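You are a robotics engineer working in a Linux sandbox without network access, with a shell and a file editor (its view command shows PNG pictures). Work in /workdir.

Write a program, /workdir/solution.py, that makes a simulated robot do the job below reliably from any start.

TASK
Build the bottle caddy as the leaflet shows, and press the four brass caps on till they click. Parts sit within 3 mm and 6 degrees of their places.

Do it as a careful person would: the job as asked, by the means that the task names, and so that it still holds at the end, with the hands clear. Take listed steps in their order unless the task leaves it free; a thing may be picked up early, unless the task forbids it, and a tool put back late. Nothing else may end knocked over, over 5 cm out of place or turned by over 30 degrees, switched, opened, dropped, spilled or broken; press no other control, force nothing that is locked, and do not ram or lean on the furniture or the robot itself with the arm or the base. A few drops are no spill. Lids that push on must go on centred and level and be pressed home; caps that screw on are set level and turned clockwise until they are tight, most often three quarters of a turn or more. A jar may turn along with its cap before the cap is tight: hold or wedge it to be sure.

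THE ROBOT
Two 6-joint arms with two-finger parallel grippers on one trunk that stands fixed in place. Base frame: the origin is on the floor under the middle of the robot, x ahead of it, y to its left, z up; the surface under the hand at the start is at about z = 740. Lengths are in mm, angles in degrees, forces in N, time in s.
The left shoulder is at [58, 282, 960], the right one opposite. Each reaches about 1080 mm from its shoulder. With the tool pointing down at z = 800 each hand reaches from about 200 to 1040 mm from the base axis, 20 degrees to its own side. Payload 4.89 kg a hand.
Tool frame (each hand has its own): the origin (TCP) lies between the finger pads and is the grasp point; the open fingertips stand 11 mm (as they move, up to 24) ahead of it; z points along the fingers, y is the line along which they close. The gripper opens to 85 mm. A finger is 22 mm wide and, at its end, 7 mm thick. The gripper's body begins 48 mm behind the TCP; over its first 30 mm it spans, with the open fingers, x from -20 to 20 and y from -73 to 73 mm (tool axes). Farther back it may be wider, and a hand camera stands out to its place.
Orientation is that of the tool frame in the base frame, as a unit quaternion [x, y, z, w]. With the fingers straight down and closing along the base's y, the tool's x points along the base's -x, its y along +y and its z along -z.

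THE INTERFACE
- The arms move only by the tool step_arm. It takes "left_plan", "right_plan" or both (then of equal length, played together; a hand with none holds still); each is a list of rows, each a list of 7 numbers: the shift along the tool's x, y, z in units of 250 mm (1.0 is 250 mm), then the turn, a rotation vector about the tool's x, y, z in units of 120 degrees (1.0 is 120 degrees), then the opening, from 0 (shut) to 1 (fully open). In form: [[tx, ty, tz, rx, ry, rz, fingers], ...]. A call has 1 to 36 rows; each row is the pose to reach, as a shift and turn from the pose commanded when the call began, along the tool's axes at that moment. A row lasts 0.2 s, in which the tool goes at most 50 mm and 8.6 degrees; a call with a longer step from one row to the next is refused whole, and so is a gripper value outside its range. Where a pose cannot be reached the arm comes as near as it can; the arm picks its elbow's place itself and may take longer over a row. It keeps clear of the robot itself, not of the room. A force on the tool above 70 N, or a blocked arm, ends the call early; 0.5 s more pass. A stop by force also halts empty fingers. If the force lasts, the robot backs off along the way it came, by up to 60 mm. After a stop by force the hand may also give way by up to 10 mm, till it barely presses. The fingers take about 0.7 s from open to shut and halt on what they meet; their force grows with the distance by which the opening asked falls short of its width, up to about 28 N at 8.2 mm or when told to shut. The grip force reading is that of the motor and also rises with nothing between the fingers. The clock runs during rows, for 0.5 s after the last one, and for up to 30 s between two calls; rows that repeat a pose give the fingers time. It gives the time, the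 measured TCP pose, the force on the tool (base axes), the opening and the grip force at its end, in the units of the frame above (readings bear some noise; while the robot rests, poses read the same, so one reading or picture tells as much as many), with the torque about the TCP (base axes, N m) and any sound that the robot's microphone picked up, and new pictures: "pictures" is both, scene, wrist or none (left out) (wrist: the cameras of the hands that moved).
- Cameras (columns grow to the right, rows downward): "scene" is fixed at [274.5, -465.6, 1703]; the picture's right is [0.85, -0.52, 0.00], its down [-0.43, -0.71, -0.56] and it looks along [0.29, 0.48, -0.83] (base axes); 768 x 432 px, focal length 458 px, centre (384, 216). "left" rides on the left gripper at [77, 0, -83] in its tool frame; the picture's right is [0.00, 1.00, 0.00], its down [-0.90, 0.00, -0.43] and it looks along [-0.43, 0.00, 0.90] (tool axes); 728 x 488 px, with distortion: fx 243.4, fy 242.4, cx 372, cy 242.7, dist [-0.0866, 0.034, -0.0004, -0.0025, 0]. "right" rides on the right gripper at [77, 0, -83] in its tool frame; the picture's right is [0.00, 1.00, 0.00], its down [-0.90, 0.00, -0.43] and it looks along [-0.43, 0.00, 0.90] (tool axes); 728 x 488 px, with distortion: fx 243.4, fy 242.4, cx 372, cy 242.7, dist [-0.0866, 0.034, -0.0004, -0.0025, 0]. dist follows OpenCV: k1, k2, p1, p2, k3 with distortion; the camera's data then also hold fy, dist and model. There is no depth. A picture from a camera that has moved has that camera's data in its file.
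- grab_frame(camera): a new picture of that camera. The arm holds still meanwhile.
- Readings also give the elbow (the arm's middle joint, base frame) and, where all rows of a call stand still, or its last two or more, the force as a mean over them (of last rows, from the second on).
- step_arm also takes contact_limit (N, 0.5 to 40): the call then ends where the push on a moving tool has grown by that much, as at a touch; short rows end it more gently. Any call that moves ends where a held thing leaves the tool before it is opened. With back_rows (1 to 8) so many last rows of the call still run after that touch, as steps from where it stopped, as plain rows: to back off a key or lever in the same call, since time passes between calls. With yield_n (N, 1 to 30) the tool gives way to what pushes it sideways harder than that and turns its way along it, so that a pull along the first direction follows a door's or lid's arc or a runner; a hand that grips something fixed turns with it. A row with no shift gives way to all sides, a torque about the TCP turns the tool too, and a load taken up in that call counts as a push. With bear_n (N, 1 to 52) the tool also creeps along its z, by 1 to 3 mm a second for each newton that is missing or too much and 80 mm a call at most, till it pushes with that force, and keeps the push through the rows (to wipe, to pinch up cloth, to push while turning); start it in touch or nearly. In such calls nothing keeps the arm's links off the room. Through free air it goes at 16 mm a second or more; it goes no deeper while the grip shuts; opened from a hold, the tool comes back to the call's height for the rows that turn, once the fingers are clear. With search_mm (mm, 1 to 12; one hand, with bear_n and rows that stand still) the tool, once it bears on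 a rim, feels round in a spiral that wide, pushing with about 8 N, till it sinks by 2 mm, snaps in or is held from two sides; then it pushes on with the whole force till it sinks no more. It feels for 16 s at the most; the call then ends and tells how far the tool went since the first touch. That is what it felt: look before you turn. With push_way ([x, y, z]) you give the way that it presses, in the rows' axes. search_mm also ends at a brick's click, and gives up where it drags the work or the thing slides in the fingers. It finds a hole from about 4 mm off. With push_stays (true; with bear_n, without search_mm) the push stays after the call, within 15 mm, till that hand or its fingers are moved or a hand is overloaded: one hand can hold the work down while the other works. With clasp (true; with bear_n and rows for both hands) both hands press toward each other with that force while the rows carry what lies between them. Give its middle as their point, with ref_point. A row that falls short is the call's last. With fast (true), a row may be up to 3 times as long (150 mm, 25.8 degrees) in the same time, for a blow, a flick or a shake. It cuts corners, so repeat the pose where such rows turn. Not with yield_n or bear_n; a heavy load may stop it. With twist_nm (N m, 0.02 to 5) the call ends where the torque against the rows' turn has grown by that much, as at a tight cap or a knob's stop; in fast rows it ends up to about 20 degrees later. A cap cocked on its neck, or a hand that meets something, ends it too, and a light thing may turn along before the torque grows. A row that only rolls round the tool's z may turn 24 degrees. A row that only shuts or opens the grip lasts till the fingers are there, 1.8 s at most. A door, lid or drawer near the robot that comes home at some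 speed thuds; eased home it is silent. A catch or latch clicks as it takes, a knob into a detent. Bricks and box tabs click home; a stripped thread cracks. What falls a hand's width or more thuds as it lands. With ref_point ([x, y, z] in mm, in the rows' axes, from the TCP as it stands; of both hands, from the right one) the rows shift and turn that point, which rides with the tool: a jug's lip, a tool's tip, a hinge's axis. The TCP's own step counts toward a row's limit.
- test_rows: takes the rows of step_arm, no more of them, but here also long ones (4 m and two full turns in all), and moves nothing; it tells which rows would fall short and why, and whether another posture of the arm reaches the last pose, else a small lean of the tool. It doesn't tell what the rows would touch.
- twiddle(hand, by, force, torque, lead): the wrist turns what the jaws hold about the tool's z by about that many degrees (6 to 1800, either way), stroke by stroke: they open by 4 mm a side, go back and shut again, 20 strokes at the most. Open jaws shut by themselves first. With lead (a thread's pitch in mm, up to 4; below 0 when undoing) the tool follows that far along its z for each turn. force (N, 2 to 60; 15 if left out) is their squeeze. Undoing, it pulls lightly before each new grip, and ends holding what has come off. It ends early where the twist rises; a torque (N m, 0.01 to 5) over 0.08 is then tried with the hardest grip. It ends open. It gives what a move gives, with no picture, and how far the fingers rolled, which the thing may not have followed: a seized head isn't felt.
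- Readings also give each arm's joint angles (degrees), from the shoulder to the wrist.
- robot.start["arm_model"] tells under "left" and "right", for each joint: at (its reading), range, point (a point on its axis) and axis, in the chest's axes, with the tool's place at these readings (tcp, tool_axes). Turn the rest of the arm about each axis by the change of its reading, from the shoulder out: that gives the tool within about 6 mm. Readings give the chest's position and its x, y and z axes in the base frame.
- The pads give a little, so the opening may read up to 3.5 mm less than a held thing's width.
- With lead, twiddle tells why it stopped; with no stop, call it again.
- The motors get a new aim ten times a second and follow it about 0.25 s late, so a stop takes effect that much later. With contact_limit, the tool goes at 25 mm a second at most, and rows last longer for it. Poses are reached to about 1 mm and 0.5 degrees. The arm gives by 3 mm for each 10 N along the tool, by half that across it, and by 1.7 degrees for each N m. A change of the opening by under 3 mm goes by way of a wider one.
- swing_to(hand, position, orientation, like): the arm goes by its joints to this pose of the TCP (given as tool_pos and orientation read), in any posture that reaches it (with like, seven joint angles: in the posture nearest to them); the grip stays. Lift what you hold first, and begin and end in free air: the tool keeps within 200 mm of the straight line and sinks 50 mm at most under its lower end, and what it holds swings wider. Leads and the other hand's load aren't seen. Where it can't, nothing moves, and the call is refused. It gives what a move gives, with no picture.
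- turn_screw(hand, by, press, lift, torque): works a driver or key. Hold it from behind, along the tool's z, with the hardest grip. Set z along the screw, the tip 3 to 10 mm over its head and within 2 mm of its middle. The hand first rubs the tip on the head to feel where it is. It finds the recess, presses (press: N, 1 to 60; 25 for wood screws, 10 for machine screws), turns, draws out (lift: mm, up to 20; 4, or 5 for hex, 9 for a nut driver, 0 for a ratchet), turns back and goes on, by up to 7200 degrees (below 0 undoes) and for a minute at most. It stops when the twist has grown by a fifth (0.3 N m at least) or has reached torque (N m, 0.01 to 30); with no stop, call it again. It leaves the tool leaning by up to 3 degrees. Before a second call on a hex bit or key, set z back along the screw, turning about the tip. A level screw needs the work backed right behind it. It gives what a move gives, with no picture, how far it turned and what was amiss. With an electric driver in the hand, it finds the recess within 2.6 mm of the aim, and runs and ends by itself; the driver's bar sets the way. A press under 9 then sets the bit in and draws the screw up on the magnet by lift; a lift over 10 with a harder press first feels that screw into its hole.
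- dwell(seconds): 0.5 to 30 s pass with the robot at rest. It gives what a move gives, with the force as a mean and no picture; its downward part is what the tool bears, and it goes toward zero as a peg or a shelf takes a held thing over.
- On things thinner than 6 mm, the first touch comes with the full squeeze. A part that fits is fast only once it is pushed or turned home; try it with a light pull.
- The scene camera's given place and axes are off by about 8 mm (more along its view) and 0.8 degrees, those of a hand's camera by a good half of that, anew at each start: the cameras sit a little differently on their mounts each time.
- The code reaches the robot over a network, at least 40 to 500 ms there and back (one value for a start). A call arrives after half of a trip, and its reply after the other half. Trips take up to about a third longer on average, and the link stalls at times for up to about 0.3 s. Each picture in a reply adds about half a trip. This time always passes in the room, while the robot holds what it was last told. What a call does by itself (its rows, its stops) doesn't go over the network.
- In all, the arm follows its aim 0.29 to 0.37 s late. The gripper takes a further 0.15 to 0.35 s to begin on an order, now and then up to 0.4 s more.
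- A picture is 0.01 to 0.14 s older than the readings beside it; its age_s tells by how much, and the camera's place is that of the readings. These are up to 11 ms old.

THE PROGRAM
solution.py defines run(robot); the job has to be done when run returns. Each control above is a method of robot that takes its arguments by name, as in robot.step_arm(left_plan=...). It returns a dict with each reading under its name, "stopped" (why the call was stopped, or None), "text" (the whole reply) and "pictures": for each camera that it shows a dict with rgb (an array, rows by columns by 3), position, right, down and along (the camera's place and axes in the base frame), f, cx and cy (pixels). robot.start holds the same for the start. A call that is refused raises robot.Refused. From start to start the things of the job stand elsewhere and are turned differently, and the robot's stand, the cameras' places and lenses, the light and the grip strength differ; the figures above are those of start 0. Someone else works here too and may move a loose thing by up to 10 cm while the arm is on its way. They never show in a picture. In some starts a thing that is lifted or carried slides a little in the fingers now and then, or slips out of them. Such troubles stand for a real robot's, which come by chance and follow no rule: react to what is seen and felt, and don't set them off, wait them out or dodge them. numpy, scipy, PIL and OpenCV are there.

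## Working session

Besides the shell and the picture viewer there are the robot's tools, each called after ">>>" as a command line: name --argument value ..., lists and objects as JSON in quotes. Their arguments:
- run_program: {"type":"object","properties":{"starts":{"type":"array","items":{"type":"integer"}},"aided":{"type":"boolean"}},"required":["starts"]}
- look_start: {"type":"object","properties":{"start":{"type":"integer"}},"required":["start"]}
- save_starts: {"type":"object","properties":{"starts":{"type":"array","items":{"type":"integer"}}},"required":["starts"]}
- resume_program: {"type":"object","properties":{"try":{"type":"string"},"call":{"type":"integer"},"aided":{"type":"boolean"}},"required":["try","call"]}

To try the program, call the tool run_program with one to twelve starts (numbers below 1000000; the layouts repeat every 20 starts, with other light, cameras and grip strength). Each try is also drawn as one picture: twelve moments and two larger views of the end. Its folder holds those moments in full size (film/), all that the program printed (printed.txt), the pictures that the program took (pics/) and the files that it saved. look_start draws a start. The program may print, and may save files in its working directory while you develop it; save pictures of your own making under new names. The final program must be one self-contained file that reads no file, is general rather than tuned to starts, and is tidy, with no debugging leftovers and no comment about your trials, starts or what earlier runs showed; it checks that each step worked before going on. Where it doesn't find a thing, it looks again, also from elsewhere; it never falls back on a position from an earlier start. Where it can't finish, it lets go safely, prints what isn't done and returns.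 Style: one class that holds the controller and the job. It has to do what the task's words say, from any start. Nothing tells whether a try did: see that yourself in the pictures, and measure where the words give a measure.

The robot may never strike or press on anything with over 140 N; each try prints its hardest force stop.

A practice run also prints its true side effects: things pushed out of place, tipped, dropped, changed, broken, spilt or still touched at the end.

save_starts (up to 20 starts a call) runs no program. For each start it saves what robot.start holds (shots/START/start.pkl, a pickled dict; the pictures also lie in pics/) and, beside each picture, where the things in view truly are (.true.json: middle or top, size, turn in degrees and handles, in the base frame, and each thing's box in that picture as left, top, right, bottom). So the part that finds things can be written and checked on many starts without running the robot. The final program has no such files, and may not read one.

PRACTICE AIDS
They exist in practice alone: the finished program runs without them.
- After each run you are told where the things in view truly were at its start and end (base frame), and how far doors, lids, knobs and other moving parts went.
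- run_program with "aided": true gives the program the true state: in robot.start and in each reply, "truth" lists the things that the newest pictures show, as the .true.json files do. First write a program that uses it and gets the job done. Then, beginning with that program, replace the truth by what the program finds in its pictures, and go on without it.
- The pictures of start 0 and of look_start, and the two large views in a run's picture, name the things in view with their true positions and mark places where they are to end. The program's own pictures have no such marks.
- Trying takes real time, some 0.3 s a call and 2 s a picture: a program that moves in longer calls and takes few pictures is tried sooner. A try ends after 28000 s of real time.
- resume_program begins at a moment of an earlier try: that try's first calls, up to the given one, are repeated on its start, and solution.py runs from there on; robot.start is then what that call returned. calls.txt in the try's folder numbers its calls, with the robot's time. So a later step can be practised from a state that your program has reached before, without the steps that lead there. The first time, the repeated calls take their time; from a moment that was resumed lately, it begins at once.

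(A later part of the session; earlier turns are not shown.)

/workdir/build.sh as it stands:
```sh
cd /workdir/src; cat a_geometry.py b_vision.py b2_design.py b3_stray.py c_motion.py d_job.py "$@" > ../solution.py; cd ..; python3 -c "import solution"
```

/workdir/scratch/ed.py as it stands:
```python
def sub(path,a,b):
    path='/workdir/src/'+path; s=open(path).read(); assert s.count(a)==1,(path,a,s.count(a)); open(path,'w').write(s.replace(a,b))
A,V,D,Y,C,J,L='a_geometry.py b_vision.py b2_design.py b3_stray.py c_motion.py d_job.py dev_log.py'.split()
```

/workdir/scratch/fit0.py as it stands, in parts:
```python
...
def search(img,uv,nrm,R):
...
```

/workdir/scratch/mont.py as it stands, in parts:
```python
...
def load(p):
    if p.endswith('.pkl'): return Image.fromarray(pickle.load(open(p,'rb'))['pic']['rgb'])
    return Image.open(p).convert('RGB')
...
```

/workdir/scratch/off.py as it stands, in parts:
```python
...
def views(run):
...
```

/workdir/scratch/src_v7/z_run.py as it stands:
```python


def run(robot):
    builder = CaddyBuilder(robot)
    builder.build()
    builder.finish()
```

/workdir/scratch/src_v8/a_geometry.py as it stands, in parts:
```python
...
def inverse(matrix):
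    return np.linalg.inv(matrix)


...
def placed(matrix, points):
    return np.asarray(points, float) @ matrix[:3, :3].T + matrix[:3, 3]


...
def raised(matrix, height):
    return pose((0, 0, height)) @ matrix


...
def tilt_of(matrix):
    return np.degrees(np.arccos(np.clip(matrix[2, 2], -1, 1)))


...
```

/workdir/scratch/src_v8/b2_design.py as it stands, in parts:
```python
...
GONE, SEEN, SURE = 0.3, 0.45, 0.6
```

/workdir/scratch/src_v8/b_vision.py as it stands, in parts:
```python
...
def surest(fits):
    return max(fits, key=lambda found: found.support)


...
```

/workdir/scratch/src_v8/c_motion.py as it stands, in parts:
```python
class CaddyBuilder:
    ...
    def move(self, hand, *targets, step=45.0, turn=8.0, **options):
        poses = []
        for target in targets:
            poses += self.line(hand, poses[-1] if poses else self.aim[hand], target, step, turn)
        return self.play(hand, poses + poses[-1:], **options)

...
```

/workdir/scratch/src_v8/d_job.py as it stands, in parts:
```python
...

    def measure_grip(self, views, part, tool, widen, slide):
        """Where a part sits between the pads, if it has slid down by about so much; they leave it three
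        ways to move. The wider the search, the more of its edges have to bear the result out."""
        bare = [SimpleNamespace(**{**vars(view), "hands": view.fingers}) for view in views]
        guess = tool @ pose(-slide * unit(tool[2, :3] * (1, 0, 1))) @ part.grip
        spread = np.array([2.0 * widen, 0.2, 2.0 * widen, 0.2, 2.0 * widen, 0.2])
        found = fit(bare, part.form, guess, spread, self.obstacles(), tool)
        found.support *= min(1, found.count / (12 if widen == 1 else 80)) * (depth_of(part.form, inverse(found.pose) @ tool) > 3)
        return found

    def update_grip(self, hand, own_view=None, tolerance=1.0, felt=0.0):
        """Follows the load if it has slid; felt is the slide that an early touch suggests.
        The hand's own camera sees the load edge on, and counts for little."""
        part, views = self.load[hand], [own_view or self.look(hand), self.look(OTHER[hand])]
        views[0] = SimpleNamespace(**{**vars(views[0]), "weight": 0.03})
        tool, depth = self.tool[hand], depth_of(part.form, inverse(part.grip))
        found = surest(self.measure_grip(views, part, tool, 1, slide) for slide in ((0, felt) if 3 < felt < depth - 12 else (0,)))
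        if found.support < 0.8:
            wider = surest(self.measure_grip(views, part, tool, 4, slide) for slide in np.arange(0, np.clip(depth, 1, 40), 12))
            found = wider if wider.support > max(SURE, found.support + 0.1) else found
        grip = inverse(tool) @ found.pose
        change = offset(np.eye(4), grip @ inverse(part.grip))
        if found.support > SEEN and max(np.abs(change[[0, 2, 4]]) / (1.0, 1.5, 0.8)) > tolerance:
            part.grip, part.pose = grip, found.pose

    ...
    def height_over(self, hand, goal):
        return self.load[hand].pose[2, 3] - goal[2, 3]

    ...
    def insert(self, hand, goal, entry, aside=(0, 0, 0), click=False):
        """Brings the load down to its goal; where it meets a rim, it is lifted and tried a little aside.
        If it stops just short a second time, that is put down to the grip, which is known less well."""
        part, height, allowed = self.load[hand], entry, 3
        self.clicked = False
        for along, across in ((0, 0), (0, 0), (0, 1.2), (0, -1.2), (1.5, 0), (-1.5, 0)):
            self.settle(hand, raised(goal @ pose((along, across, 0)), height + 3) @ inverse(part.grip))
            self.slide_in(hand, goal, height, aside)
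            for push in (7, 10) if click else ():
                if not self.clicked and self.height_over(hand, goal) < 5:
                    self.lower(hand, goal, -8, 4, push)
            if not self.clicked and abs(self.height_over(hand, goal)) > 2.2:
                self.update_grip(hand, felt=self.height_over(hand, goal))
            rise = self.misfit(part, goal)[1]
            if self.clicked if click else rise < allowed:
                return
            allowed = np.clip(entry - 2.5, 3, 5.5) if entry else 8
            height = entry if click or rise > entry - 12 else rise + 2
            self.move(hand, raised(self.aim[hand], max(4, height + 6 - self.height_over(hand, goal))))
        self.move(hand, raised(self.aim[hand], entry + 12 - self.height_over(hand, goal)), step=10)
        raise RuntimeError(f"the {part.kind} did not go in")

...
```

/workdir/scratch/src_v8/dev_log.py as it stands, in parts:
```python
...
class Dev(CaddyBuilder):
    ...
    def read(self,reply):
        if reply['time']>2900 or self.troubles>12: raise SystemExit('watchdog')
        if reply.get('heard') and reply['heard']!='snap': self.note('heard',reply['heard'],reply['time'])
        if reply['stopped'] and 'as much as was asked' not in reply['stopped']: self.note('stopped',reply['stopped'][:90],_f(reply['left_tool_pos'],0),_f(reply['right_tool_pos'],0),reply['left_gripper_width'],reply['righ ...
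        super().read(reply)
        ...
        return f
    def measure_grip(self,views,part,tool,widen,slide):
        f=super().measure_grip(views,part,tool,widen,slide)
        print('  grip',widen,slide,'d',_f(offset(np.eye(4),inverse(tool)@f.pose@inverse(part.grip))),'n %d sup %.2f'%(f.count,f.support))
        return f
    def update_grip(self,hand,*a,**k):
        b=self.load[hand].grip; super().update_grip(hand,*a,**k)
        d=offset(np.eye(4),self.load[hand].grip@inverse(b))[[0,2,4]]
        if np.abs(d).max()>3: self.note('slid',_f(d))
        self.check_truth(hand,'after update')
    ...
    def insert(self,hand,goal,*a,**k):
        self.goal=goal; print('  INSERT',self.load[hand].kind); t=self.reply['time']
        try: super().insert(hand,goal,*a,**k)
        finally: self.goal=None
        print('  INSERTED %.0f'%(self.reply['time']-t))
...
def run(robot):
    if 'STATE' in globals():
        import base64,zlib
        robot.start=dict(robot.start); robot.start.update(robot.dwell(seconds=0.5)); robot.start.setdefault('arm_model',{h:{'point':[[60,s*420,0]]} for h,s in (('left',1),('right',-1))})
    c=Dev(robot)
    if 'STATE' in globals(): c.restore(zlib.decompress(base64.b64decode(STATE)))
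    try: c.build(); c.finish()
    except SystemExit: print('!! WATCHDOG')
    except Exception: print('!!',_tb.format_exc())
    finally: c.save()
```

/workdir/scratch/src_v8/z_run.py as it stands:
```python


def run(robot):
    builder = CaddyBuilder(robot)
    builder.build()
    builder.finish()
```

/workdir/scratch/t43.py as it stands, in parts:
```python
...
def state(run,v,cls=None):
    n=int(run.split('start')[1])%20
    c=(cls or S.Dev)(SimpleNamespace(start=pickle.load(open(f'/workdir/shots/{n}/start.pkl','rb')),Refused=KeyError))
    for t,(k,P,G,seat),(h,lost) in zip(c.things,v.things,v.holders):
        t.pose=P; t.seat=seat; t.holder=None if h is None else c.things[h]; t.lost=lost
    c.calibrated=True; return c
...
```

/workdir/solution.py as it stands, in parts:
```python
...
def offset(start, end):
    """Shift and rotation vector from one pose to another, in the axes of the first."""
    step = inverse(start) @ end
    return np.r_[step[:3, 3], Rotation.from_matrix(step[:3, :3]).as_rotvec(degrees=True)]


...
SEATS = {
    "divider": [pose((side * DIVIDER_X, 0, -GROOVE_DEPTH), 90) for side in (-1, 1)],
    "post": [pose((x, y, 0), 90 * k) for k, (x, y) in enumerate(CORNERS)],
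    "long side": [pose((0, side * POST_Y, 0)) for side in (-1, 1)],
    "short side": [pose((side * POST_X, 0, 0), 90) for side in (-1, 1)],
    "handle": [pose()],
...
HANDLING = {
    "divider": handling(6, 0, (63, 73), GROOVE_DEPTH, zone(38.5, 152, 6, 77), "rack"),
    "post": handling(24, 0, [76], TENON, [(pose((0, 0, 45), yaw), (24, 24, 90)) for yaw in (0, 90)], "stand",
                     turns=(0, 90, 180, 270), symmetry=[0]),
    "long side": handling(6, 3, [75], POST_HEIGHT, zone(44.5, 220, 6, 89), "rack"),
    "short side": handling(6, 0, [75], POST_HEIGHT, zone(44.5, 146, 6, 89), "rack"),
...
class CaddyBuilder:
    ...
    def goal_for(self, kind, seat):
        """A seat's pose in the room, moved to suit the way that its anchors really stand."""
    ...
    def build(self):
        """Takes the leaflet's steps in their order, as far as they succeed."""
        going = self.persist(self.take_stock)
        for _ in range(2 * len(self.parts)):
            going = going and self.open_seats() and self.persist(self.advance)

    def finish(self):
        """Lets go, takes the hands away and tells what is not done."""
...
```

```bash
cd /workdir/scratch && export OMP_NUM_THREADS=1 && grep -h "slid" ../runs/01[2-7]_*/printed.txt | awk '{print $3,$4,$5,$6,$7,$8}' | tr -d '[]' | awk '{v=$NF; if (v>4||v<-4) print}' | head -20
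cat > e5.py <<'E'
from ed import *
sub(J,'''    def measure_grip(self, views, part, tool, widen, slide):
        """Where a part sits between the pads, if it has slid down by about so much; they leave it three
        ways to move. The wider the search, the more of its edges have to bear the result out."""''','''    def measure_grip(self, views, part, tool, widen, slide, turn=0):
        """Where a part sits between the pads, if it has slid down and turned by about so much; they leave
        it three ways to move. The wider the search, the more of its edges have to bear the result out."""''')
sub(J,'''(1, 0, 1))) @ part.grip
        spread''','''(1, 0, 1)), pitch=turn) @ part.grip
        spread''')
sub(J,'''        if found.support < 0.8:
            wider = surest(self.measure_grip(views, part, tool, 4, slide) for slide in np.arange(0, np.clip(depth, 1, 40), 12))
            found = wider if wider.support > max(SURE, found.support + 0.1) else found
''','''        for slides, turns, enough in ((np.arange(0, np.clip(depth, 1, 40), 12), [0], 0.8), ([0], (-28, -16, 16, 28), SEEN)):
            if found.support < enough:
                wider = surest(self.measure_grip(views, part, tool, 4, *guess) for guess in product(slides, turns))
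                found = wider if wider.support > max(SURE, found.support + 0.1) else found
''')
sub(J,'''"""Follows the load if it has slid; felt''','''"""Follows the load if it has slid or turned; felt''')
sub(J,'''                return
            allowed = np.clip(''','''                return
            if tilt_of(inverse(goal) @ part.pose) > 10:
                break
            allowed = np.clip(''')
sub(J,'''        self.move(hand, raised(self.aim[hand], entry + 12 - self.height_over(hand, goal)), step=10)
''','''        lowest = (placed(part.pose, part.form.corners) - placed(goal, part.form.corners))[:, 2].min()
        self.move(hand, raised(self.aim[hand], entry + 12 - lowest), step=10)
''')
sub(J,'''        If it stops just short a second time, that is put down to the grip, which is known less well."""''','''        If it stops just short a second time, that is put down to the grip, which is known less well.
        One that has been levered round in the fingers is drawn out at once."""''')
sub(L,'''    def measure_grip(self,views,part,tool,widen,slide):
        f=super().measure_grip(views,part,tool,widen,slide)
        print('  grip',widen,slide,''','''    def measure_grip(self,views,part,tool,widen,slide,turn=0):
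        f=super().measure_grip(views,part,tool,widen,slide,turn)
        print('  grip',widen,slide,turn,''')
E
python e5.py; cd ..; sh build.sh dev_log.py; cd scratch
cat > u10.py <<'E'
from t43 import *
run='017_start122'; V=views(run)
for a,b in ((81,82),(83,84),(93,94)):
    c=state(run,V[b]); 
    for t,(k,P,G,seat) in zip(c.things,V[b].things): t.grip=G
    part=next(t for t in c.things if t.grip is not None); c.load['left']=part; c.tool['left']=V[a].tool
    c.look=lambda hand: V[a] if hand=='left' else V[b]
    c.update_grip('left'); print()
E
python u10.py
```

```text
short rail slid -1.2 0.8 5.2
cap slid -6.5 -17.3 -4.5 
long rail slid 2.3 -1.4 -5.8
long rail slid 2.2 -0.9 -5.6
short rail slid -1.2 0.7 6.9
long rail slid 1.7 -1.4 -5.6
long rail slid 1.7 -0.4 -5.9
post slid -1.6 14.2 5.1 
long rail slid 2.0 -1.2 -5.8Traceback (most recent call last):
  File "/workdir/scratch/u10.py", line 8, in <module>
    c.update_grip('left'); print()
    ~~~~~~~~~~~~~^^^^^^^^
  File "/workdir/solution.py", line 2134, in update_grip
    b=self.load[hand].grip; super().update_grip(hand,*a,**k)
                            ~~~~~~~~~~~~~~~~~~~^^^^^^^^^^^^^
  File "/workdir/solution.py", line 1526, in update_grip
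    found = surest(self.measure_grip(views, part, tool, 1, slide) for slide in ((0, felt) if 3 < felt < depth - 12 else (0,)))
  File "/workdir/solution.py", line 510, in surest
    return max(fits, key=lambda found: found.support)
  File "/workdir/solution.py", line 1526, in <genexpr>
    found = surest(self.measure_grip(views, part, tool, 1, slide) for slide in ((0, felt) if 3 < felt < depth - 12 else (0,)))
                   ~~~~~~~~~~~~~~~~~^^^^^^^^^^^^^^^^^^^^^^^^^^^^^
  File "/workdir/solution.py", line 2130, in measure_grip
    f=super().measure_grip(views,part,tool,widen,slide,turn)
  File "/workdir/solution.py", line 1516, in measure_grip
    found = fit(bare, part.form, guess, spread, self.obstacles(), tool)
  File "/workdir/solution.py", line 482, in fit
    seen = [(view, visible_edges(view, form, frame @ rest, others)) for view in views]
                   ~~~~~~~~~~~~~^^^^^^^^^^^^^^^^^^^^^^^^^^^^^^^^^^
  File "/workdir/solution.py", line 396, in visible_edges
    keep = project(view, points)[1]
           ~~~~~~~^^^^^^^^^^^^^^
  File "/workdir/solution.py", line 371, in project
    rows, columns = view.rgb.shape[:2]
                    ^^^^^^^^
AttributeError: 'types.SimpleNamespace' object has no attribute 'rgb'
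```

```bash
cd /workdir/scratch && export OMP_NUM_THREADS=1 && sed -i 's/    c=state(run,V\[b\]); /    c=state(run,V[b]); V[a].rgb; V[b].rgb/' u10.py && python u10.py
```

```text
  grip 1 0 0 d [0.6 0.0 0.5 -0.0 0.2 0.0] n 73 sup 0.09
  grip 4 0.0 0 d [0.3 -0.0 7.8 -0.0 -14.8 0.0] n 124 sup 0.40
  grip 4 12.0 0 d [6.5 0.0 24.8 -0.0 -0.4 0.0] n 64 sup 0.31
  grip 4 24.0 0 d [6.5 0.0 25.2 -0.0 -0.5 0.0] n 64 sup 0.35
  grip 4 36.0 0 d [10.5 0.0 43.9 -0.0 9.1 -0.0] n 39 sup 0.20
  grip 4 0 -28 d [7.3 0.0 -0.9 -0.0 -25.0 0.0] n 159 sup 0.87
  grip 4 0 -16 d [7.2 0.0 -0.9 -0.0 -25.0 0.0] n 159 sup 0.87
  grip 4 0 16 d [0.8 -0.0 4.9 -0.0 16.1 -0.0] n 98 sup 0.25
  grip 4 0 28 d [7.4 -0.0 -6.0 -0.0 36.6 0.0] n 185 sup 0.31
!! 0.0  slid [7.3 -0.9 -25.0]

  grip 1 0 0 d [-0.5 -0.0 0.4 -0.0 -0.2 -0.0] n 79 sup 0.05
  grip 4 0.0 0 d [-4.8 -0.0 7.2 0.0 -14.7 0.0] n 112 sup 0.36
  grip 4 12.0 0 d [-2.3 0.0 26.3 -0.0 0.1 -0.0] n 68 sup 0.31
  grip 4 24.0 0 d [-2.9 0.0 26.9 -0.0 -0.4 -0.0] n 63 sup 0.31
  grip 4 36.0 0 d [-5.7 -0.0 23.7 0.0 -6.2 -0.0] n 82 sup 0.45
  grip 4 0 -28 d [8.7 0.0 -0.8 -0.0 -25.3 -0.0] n 151 sup 0.89
  grip 4 0 -16 d [8.5 0.0 -0.9 -0.0 -25.3 0.0] n 151 sup 0.89
  grip 4 0 16 d [5.4 0.0 16.4 -0.0 22.9 -0.0] n 134 sup 0.12
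  grip 4 0 28 d [6.9 -0.0 -6.1 0.0 36.1 0.0] n 178 sup 0.30
!! 0.0  slid [8.7 -0.8 -25.3]

  grip 1 0 0 d [2.3 -0.0 2.7 -0.0 -2.6 -0.0] n 239 sup 0.12
  grip 4 0.0 0 d [-4.3 -0.0 10.7 -0.0 -5.8 0.0] n 238 sup 0.19
  grip 4 12.0 0 d [16.0 -0.0 21.0 0.0 0.6 -0.0] n 251 sup 0.35
  grip 4 24.0 0 d [16.1 -0.0 26.0 0.0 0.4 -0.0] n 121 sup 0.41
  grip 4 36.0 0 d [16.2 0.0 26.0 0.0 0.5 -0.0] n 121 sup 0.41
  grip 4 0 -28 d [9.5 -0.0 -0.9 -0.0 -25.0 0.0] n 234 sup 0.86
  grip 4 0 -16 d [9.5 -0.0 -0.9 -0.0 -25.0 0.0] n 234 sup 0.86
  grip 4 0 16 d [15.7 -0.0 10.1 -0.0 0.1 -0.0] n 246 sup 0.28
  grip 4 0 28 d [-9.8 0.0 -5.2 0.0 22.6 0.0] n 236 sup 0.13
!! 0.0  slid [9.5 -0.9 -25.0]
```

```bash
cd /workdir/scratch && export OMP_NUM_THREADS=1 && python - <<'E'
from ed import *
sub(L,"""    try: c.build(); c.finish()""","""    try: globals().get('HOOK',lambda c:0)(c); c.build(); c.finish()""")
E
cd .. && sh build.sh dev_log.py && cd scratch && cat > u11.py <<'E'
from t43 import *
import base64,zlib
run='017_start122'; V=views(run); v=V[81]
st=pickle.load(open(f'/workdir/runs/{run}/states.pkl','rb')); k=max(x for x in st if x<=534); d=pickle.loads(st[k])
for n,(t,(kind,P,G,seat),(h,lost)) in enumerate(zip(d['things'],v.things,v.holders)):
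    t.update(pose=P,grip=G,seat=seat,holder=h,lost=lost)
    if G is not None: t['span']=6; d['load']['left']=n
d['aim']={'left':v.tool,'right':V[82].tool}; d['opening']={'left':0,'right':85}
open('/workdir/solution.py','a').write('\nSTATE=%r\n'%base64.b64encode(zlib.compress(pickle.dumps(d)))+'''
STOP_AT='short side'
def HOOK(c):
    part=c.load['left']; seat=SEATS['long side'][0]
    goal=min((c.goal_for('long side',seat@t) for t in HANDLING['long side'].symmetry),key=lambda g:abs(offset(g,part.pose)[5]))
    try: c.insert('left',goal,40)
    except RuntimeError as e: print('!! hook',e)
''')
print([l for l in open(f'/workdir/runs/{run}/calls.txt') if l.split()[0].isdigit() and abs(float(l.split()[1])-611)<3])
E
python u11.py; sed -i "s/c.insert('left',goal,40)/c.insert('left',goal,90)/" ../solution.py; tail -8 ../solution.py | cut -c1-150
```

```text
['292 610.9 s step_arm\n', '293 611.0 s grab_frame\n', '294 611.3 s grab_frame\n', '295 613.3 s step_arm\n']
STATE=b'eJzFW3kgVG3UH3tUqKwlVNqjjVCZ54oig6xFIdtkX8dSyp7sUbQqLWhPGyGa51ZaqLQpiUp2RdOqt818985Yenvf2zXvV993/xic55zz/M7vOc95lrmiBLe9s6ZwnvDMKSlDGO5+wd6u9M

STOP_AT='short side'
def HOOK(c):
    part=c.load['left']; seat=SEATS['long side'][0]
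    goal=min((c.goal_for('long side',seat@t) for t in HANDLING['long side'].symmetry),key=lambda g:abs(offset(g,part.pose)[5]))
    try: c.insert('left',goal,90)
    except RuntimeError as e: print('!! hook',e)
```

>>> resume_program --try "017_start122" --call 292

```text
start 122: the program ran to its end; ended at 1018 s after 158 calls; force stops 0; side effects: none; picture: runs/018_start122/film.png
truly, at the start (base frame, mm): caddy base middle [516.0, 94.0, 750.0], turned 84.0 degrees; corner post middle [470.0, -100.0, 811.0], turned 90.0 degrees; corner post middle [530.0, -100.0, 811.0], turned 90.0 degrees; corner post middle [590.0, -100.0, 811.0], turned 90.0 degrees; corner post middle [650.0, -100.0, 811.0], turned 90.0 degrees; slotted divider middle [560.0, 295.0, 789.0], turned 0.0 degrees; short side middle [560.0, 369.0, 794.0], turned 0.0 degrees; long side middle [560.0, 443.0, 794.0], turned 0.0 degrees; slotted divider middle [560.0, 332.0, 789.0], turned 0.0 degrees; short side middle [560.0, 406.0, 794.0], turned 0.0 degrees; long side middle [560.0, 480.0, 794.0], turned 0.0 degrees; handle board middle [560.0, 517.0, 850.0], turned 0.0 degrees; long rail middle [555.0, -288.0, 748.0], turned 1.0 degrees; short rail middle [492.0, -160.0, 748.0], turned 1.0 degrees; long rail middle [691.0, -345.0, 748.0], turned 179.0 degrees; short rail middle [602.0, -222.0, 748.0], turned -7.0 degrees
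truly, at the end (base frame, mm): caddy base middle [515.0, 93.0, 750.0], turned 84.0 degrees; corner post middle [447.0, 218.0, 811.0], turned -96.0 degrees; corner post middle [607.0, 202.0, 811.0], turned 174.0 degrees; corner post middle [584.0, -31.0, 811.0], turned 84.0 degrees; corner post middle [424.0, -15.0, 811.0], turned -4.0 degrees; slotted divider middle [519.0, 131.0, 792.0], turned -6.0 degrees; short side middle [560.0, 369.0, 794.0], turned 0.0 degrees; long side middle [595.0, 86.0, 804.0], turned -96.0 degrees; slotted divider middle [511.0, 55.0, 792.0], turned -6.0 degrees; short side middle [560.0, 406.0, 794.0], turned 0.0 degrees; long side middle [435.0, 102.0, 805.0], turned -96.0 degrees; handle board middle [560.0, 517.0, 850.0], turned 0.0 degrees; long rail middle [555.0, -288.0, 748.0], turned 1.0 degrees; short rail middle [492.0, -160.0, 748.0], turned 1.0 degrees; long rail middle [691.0, -345.0, 748.0], turned 179.0 degrees; short rail middle [602.0, -222.0, 748.0], turned -7.0 degrees
0.0 -0.1]   4
    l 1003.0 9 [435.0 107.1 841.2] yaw -95.7 d [-1.5 1.4 6.5] F [1.2 -0.3 -0.7] w 6.2 rel [1.0 1.7 0.4 -0.2 -0.1 0.1] CONTACT  4
  INSERTED 16
    l 1005.1 6 [435.0 107.1 841.2] yaw -95.7 d [0.0 0.0 0.0] F [0.2 0.0 0.1] w 10.1    
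    l 1006.7 2 [435.0 107.1 841.2] yaw -95.7 d [0.0 0.0 0.0] F [-0.2 0.2 0.1] w 20.0    
    l 1008.6 5 [437.1 109.8 910.7] yaw -95.7 d [2.2 1.3 -0.5] F [0.7 0.1 0.2] w 20.0    
  view 38 right
  measure base 1 d [0.7 0.8 -0.0 0.0 -0.0 -0.1] n 1231 sup 0.64  
  measure long side 9 d [0.0 0.0 -0.0 -0.0 0.0 0.0] n 0 sup 0.00 UNSEEN vs seat [-0.5 -0.2 0.0 -0.0 -0.0 -0.3]
    r 1015.7 26 [411.4 -518.6 1051.0] yaw 0.0 d [-8.6 1.4 1.0] F [0.3 0.2 -0.3] w 85.6    
    l 1017.4 4 [345.6 116.5 940.1] yaw -95.7 d [0.3 -1.5 -0.7] F [-1.3 -0.2 -0.5] w 20.0    
  view 39 left
  measure base 1 d [-0.3 -0.0 0.0 -0.0 0.0 0.1] n 2598 sup 0.62  
  measure long side 9 d [0.0 0.1 -0.6 0.3 0.0 -0.0] n 132 sup 0.92  vs seat [-0.5 -0.2 -0.6 0.3 0.0 -0.4]
!! WATCHDOG
============================================================================================================================================================================================================================================================================================================================================================================================================================================================================================================================================================================================================================================================================================================================================================================================================================================================================================================================================================================================================================================================================================================================================================================================================================================================================================================================================================================================================================================================================================================================================================
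```

```bash
cd /workdir && ls runs | tail -3 && grep -n '!!\|Trouble\|^== \|INSERT' runs/018_start122/printed.txt | cut -c1-200; sed -n 1,50p runs/018_start122/printed.txt | cut -c1-170
```

```text
017_start138
017_start139
018_start122
1:  INSERT long side
16:!! 653.6  stuck at 38.3
28:!! 653.6  slid [7.9 -1.1 -25.0]
30:!! hook the long side did not go in
32:!! 664.3  relay long side early limit 0 0s left [-5 0 70] z[0.4 0.0 -0.9] t6 o0 c0.0 to [559 295 750] yaw 180 tilt 0 c1.2
38:  INSERT long side
45:  INSERTED 11
68:!! 734.8  trace long side 8 views 4+8 [561 295 750] yaw 180 tilt 0 sup 0.97 n 1033 34s 
87:!! 804.9  trace long side 8 views 12+8 [561 295 749] yaw 180 tilt 0 sup 0.93 n 1146 24s 
88:!! 804.9  in rack 
89:== INSTALL long side [0 -80 0] t 804.9
124:  INSERT long side
132:  INSERTED 17
144:== INSTALL long side [0 80 0] t 901.4
145:!! 901.4 long side relay long side  limit inf 8s left [-101 0 82] z[0.5 0.0 -0.9] t6 o20 c22.1 to [559 332 750] yaw 180 tilt 0 c23.9
163:  INSERT long side
170:  INSERTED 11
198:!! 980.9 long side slid [-0.9 6.4 1.0]
207:  INSERT long side
215:  INSERTED 16
227:!! WATCHDOG
  INSERT long side
    l 613.5 3 [594.5 87.7 924.4] yaw -95.5 d [-0.8 0.4 -2.3] F [-0.2 0.7 -0.8] w 6.1 rel [0.4 0.2 90.7 -0.4 -0.1 0.1]   
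    l 614.8 2 [594.6 87.7 926.0] yaw -95.5 d [-1.2 0.7 -2.3] F [0.8 -0.4 -0.9] w 6.1 rel [0.4 0.1 92.3 -0.4 -0.1 0.1]   
    l 616.2 3 [594.6 87.7 926.0] yaw -95.5 d [-1.2 0.7 -2.3] F [-0.1 0.2 -0.8] w 6.1 rel [0.4 0.1 92.3 -0.4 -0.1 0.1]   
    l 618.6 8 [595.9 87.5 920.1] yaw -95.5 d [0.1 0.5 -0.9] F [0.9 0.5 -1.0] w 6.1 rel [0.4 -1.2 86.4 -0.4 -0.1 0.1]   4
    l 622.8 29 [595.4 87.6 874.0] yaw -95.5 d [-0.4 0.6 36.4] F [-0.9 -0.5 -0.5] w 6.1 rel [0.4 -0.7 40.3 -0.4 -0.1 0.1] CONTACT  4
    l 624.4 4 [595.4 87.5 873.7] yaw -95.5 d [0.0 -0.1 1.2] F [-0.4 -1.2 2.1] w 6.1 rel [0.5 -0.7 40.0 -0.4 -0.2 0.1]   
    l 630.5 25 [596.5 87.4 872.5] yaw -95.5 d [1.1 -0.2 0.3] F [-0.3 -0.0 0.3] w 6.1 rel [0.3 -1.8 38.8 -0.4 -0.1 0.1]   
    l 631.7 13 [596.4 87.1 872.2] yaw -95.5 d [1.0 -0.5 35.8] F [0.1 -0.3 1.0] w 6.1 rel [0.2 -1.7 38.5 -0.4 -0.2 0.1] CONTACT  4
    l 633.3 4 [596.4 87.1 872.2] yaw -95.5 d [0.0 0.0 1.5] F [-0.5 0.0 2.4] w 6.1 rel [0.2 -1.7 38.5 -0.4 -0.2 0.1]   
    l 639.1 25 [595.7 87.4 872.3] yaw -95.5 d [-0.7 0.3 1.6] F [0.0 -0.4 0.7] w 6.1 rel [0.2 -1.0 38.6 -0.4 -0.1 0.1]   
    l 640.3 13 [596.0 87.5 872.3] yaw -95.5 d [-0.4 0.4 37.2] F [1.0 -0.2 0.3] w 6.1 rel [0.4 -1.3 38.6 -0.4 -0.1 0.1] CONTACT  4
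    l 641.9 4 [596.0 87.5 872.2] yaw -95.5 d [0.0 0.0 1.4] F [-0.7 -0.0 4.4] w 6.1 rel [0.4 -1.3 38.5 -0.4 -0.1 0.1]   
    l 647.8 25 [596.8 88.3 872.2] yaw -95.5 d [0.8 0.8 1.5] F [-1.4 -1.2 4.9] w 6.1 rel [1.1 -1.9 38.5 -0.4 0.0 0.1]   
    l 653.6 25 [595.8 86.2 872.0] yaw -95.5 d [-0.2 -1.3 1.3] F [-1.2 -1.6 5.0] w 6.1 rel [-1.1 -1.1 38.3 -0.4 0.0 0.1]   
!! 653.6  stuck at 38.3
  view 0 left
  view 1 right
  grip 1 0 0 d [0.1 0.0 0.9 -0.0 0.1 -0.0] n 72 sup 0.10
  grip 4 0.0 0 d [0.4 0.0 7.7 -0.0 -14.6 0.0] n 120 sup 0.37
  grip 4 12.0 0 d [0.3 0.0 25.0 -0.0 -0.3 0.0] n 70 sup 0.22
  grip 4 24.0 0 d [-2.1 0.0 25.5 -0.0 -0.5 0.0] n 68 sup 0.26
  grip 4 36.0 0 d [0.5 0.0 37.6 -0.0 0.1 0.0] n 60 sup 0.13
  grip 4 0 -28 d [7.9 0.0 -1.1 -0.0 -25.0 0.0] n 154 sup 0.90
  grip 4 0 -16 d [7.9 0.0 -1.2 -0.0 -24.9 0.0] n 154 sup 0.90
  grip 4 0 16 d [6.0 0.0 12.4 -0.0 12.9 0.0] n 70 sup 0.13
  grip 4 0 28 d [4.0 -0.0 -10.4 0.0 36.4 0.0] n 179 sup 0.31
!! 653.6  slid [7.9 -1.1 -25.0]
    l 658.6 12 [596.8 89.2 978.6] yaw -95.5 d [0.8 1.7 -2.0] F [0.0 -0.4 -1.3] w 6.1 rel [-21.2 -1.8 153.5 -0.4 25.0 0.0]   
!! hook the long side did not go in
    r 664.3 24 [420.8 -521.0 1050.9] yaw -0.1 d [0.8 -1.0 0.9] F [-0.6 0.7 -0.2] w 85.6    
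!! 664.3  relay long side early limit 0 0s left [-5 0 70] z[0.4 0.0 -0.9] t6 o0 c0.0 to [559 295 750] yaw 180 tilt 0 c1.2
    l 670.3 25 [566.8 297.1 884.2] yaw -0.5 d [2.2 1.9 -1.6] F [-0.3 0.2 -0.6] w 6.1    
    r 675.1 19 [555.1 108.7 947.3] yaw 89.9 d [-3.6 -0.0 0.5] F [0.4 -0.8 -0.3] w 85.6    
  view 2 left
  view 3 right
  grip 1 0 0 d [1.9 0.0 0.6 -0.0 -0.5 0.0] n 236 sup 0.92
  INSERT long side
    l 677.0 2 [564.9 295.5 842.6] yaw -0.4 d [-1.7 0.4 -1.0] F [-0.1 0.7 -1.2] w 6.1 rel [2.1 -0.5 23.1 -0.1 -0.3 -0.2]   
    l 678.3 2 [567.0 294.8 843.4] yaw -0.4 d [-0.7 -0.1 -0.8] F [-0.4 0.3 -1.7] w 6.1 rel [-0.0 0.2 23.9 -0.1 -0.3 -0.2]   
    l 679.7 3 [567.0 294.9 843.4] yaw -0.4 d [-0.7 -0.0 -0.8] F [0.3 0.3 -0.9] w 6.1 rel [-0.0 0.1 23.9 -0.1 -0.3 -0.2]   
    l 682.1 8 [567.8 295.8 836.2] yaw -0.2 d [0.1 0.9 -0.1] F [0.0 -0.8 -0.2] w 6.1 rel [-0.9 -0.7 16.7 0.0 -0.2 -0.1]   4
    l 684.2 6 [567.9 295.8 823.3] yaw -0.2 d [0.2 0.9 0.7] F [0.4 -2.7 -0.4] w 6.1 rel [-1.0 -0.5 3.8 0.1 -0.2 -0.1]   4
    l 685.8 10 [567.9 295.3 820.3] yaw -0.2 d [0.2 0.4 7.4] F [0.2 -1.1 -0.5] w 6.1 rel [-1.0 -0.3 0.8 -0.1 -0.2 -0.1] CONTACT  4
  INSERTED 11
    l 687.8 6 [568.6 295.9 820.4] yaw -0.2 d [0.7 0.6 0.1] F [-0.3 -0.2 -0.3] w 9.9    
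    l 689.5 2 [568.6 295.9 820.5] yaw -0.2 d [0.7 0.6 0.2] F [0.0 0.1 -0.0] w 19.9    
    l 691.3 5 [597.8 297.2 883.3] yaw -0.2 d [0.2 2.1 -0.4] F [-0.2 0.1 0.9] w 19.9    
    r 696.0 19 [412.7 -522.3 1050.7] yaw 0.1 d [-7.3 -2.3 0.7] F [0.0 0.5 0.0] w 85.6    
    l 701.7 24 [627.1 342.3 1000.7] yaw -144.9 d [1.2 0.5 -0.3] F [-0.2 0.5 0.3] w 19.9    
```

```bash
cd /workdir && export OMP_NUM_THREADS=1 && cp -r src scratch/src_v9 && sh build.sh z_run.py && cp solution.py scratch/final_v9.py && python - <<'E'
import ast,re
s=open('/workdir/solution.py').read(); t=ast.parse(s)
names=[n.name for n in ast.walk(t) if isinstance(n,(ast.FunctionDef,ast.ClassDef))]
for n in t.body:
    if isinstance(n,ast.Assign):
        for x in ast.walk(n.targets[0]):
            if isinstance(x,ast.Name): names.append(x.id)
    if isinstance(n,(ast.Import,ast.ImportFrom)): names+=[a.asname or a.name for a in n.names]
print('unused:',[n for n in names if len(re.findall(r'\b'+n+r'\b',s))<2])
print('classes',[n.name for n in t.body if isinstance(n,ast.ClassDef)],'lines',s.count('\n'),'longest',max(map(len,s.split('\n'))))
print([l for l in s.split('\n') if re.search(r'open\(|pickle|truth|debug|TODO|trial|\bstart \d|sleep',l)])
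print([l.strip() for l in s.split('\n') if '#' in l and '----' not in l])
E
sh build.sh dev_log.py; cd scratch; cat mockall.sh; timeout 570 sh mockall.sh 150 2>&1 | tail -25
```

```text
unused: ['__init__']
classes ['CaddyBuilder'] lines 2073 longest 143
[]
['# The origin of the base is the middle of its top, that of a post the middle of its', '# shoulder, with the grooves toward +x and +y, and that of the rest the middle of the foot.', '# Edges that run side by side within the blur cannot be told apart.', '# How the kit is packed.', '# The steps in their order, and where on the base the parts of each go.', '# How a part may stand in a place: a divider leans in its groove; a post is turned, or stands on the rim of its hole.', '# How a part may be put down, the best first. A side is the same upside down. A cap that is gripped aslant', '# is let go just above the table; one that cannot be righted at once is first moved or laid on its side.', '# A thing is gone, seen, or surely found where so much of its edges shows.']
cd /workdir/scratch
(python3 mock.py 0 1 2 3 4 5 6 7 8 9 2>&1 | grep -v -i 'warn\|nanmedian' > m1.txt &  python3 mock.py 10 11 12 13 14 15 16 17 18 19 2>&1 | grep -v -i 'warn\|nanmedian' > m2.txt; wait); cat m1.txt m2.txt | cut -c1-${1:-330}
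0 24s cpu sim 831 161 The cadd 0 ['long side relay long side limit inf 7s left [-101 0 82] z[0.5 0.0 -0.9] t6 o20 c22.1 to [610 295 750] yaw 180 tilt 
1 26s cpu sim 859 165 The cadd 0 ['cal relay cap early limit inf 3s right [0 0 26] z[0.0 0.0 -1.0] t20 o34 c1.2 to [410 -75 740] yaw 30 tilt 0 c2.3', 
2 24s cpu sim 840 160 The cadd 6 ['long side relay long side limit inf 7s left [-101 0 82] z[0.5 0.0 -0.9] t6 o20 c22.1 to [560 295 750] yaw 180 tilt 
3 23s cpu sim 827 161 The cadd 1 ['long side relay long side limit inf 5s left [-101 0 82] z[0.5 0.0 -0.9] t6 o20 c22.0 to [560 195 750] yaw 180 tilt 
4 23s cpu sim 845 160 The cadd 6 ['long side relay long side limit inf 7s left [-102 0 81] z[0.7 0.0 -0.7] t6 o20 c21.8 to [460 332 750] yaw 180 tilt 
5 27s cpu sim 820 161 The cadd 1 ['long side relay long side limit inf 7s left [-108 0 94] z[0.5 0.0 -0.9] t6 o20 c23.9 to [510 245 750] yaw 180 tilt 
6 38s cpu sim 906 168 The cadd 3 ['cal relay cap early limit inf 4s right [0 0 26] z[0.0 0.0 -1.0] t20 o34 c1.3 to [385 125 740] yaw 0 tilt 0 c2.5', '
7 28s cpu sim 862 165 The cadd 1 ['cal relay cap early limit inf 2s right [0 0 26] z[0.0 0.0 -1.0] t20 o34 c1.1 to [410 25 740] yaw 0 tilt 0 c2.2', 'l
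8 26s cpu sim 825 160 The cadd 4 ['long side relay long side limit inf 6s left [-101 0 82] z[0.5 0.0 -0.9] t6 o20 c22.4 to [660 245 750] yaw 180 tilt 
9 108s cpu sim 872 165 The cadd 1 ['cal relay short rail early limit 13 6s NO PLAN', 'cal relay cap early limit inf 2s right [0 0 26] z[0.0 0.0 -1.0] 
10 33s cpu sim 851 164 The cadd 6 ['cal relay cap early limit inf 4s left [0 0 26] z[0.0 0.0 -1.0] t20 o34 c1.2 to [485 -25 740] yaw -60 tilt 0 c3.1',
11 21s cpu sim 821 161 The cadd 1 ['long side relay long side limit inf 6s left [-102 0 81] z[0.7 0.0 -0.7] t6 o20 c22.9 to [610 343 750] yaw 180 tilt
12 25s cpu sim 846 159 The cadd 9 ['long side relay long side limit inf 7s left [-101 0 82] z[0.5 0.0 -0.9] t6 o20 c22.2 to [610 345 750] yaw 180 tilt
13 26s cpu sim 862 164 The cadd 6 ['cal relay short rail early limit inf 2s left [32 -0 26] z[0.0 0.0 -1.0] t24 o38 c2.3 to [485 125 740] yaw 90 tilt 
14 34s cpu sim 903 169 The cadd 0 ['cal relay cap early limit inf 3s right [0 0 26] z[0.0 0.0 -1.0] t20 o34 c2.3 to [510 -100 740] yaw 30 tilt 0 c3.3'
15 26s cpu sim 829 160 The cadd 6 ['long side relay long side limit inf 7s left [-102 0 81] z[0.7 0.0 -0.7] t6 o20 c21.8 to [510 282 750] yaw 180 tilt
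16 35s cpu sim 877 165 The cadd 1 ['cal relay cap early limit inf 2s right [0 0 26] z[0.0 0.0 -1.0] t20 o34 c1.2 to [385 25 740] yaw 30 tilt 0 c2.3', 
17 32s cpu sim 865 165 The cadd 1 ['cal relay cap early limit inf 4s right [0 0 27] z[-0.3 0.0 -1.0] t20 o34 c26.7 to [435 -50 740] yaw 30 tilt 0 c27.
18 28s cpu sim 830 161 The cadd 0 ['long side relay long side limit inf 7s left [-102 0 81] z[0.7 0.0 -0.7] t6 o20 c21.8 to [510 245 750] yaw 180 tilt
19 29s cpu sim 860 165 The cadd 0 ['cal relay cap early limit inf 3s left [0 0 26] z[0.0 0.0 -1.0] t20 o34 c1.2 to [535 -125 740] yaw -60 tilt 0 c3.1'
```

```bash
cd /workdir && sh build.sh z_run.py && cmp solution.py scratch/final_v9.py && tail -8 solution.py
```

```text
        left = [kind for kind, _ in self.open_seats()]
        print("Not done, still to be fitted: " + ", ".join(left) if left else "The caddy is built and all four caps clicked.")


def run(robot):
    builder = CaddyBuilder(robot)
    builder.build()
    builder.finish()
```

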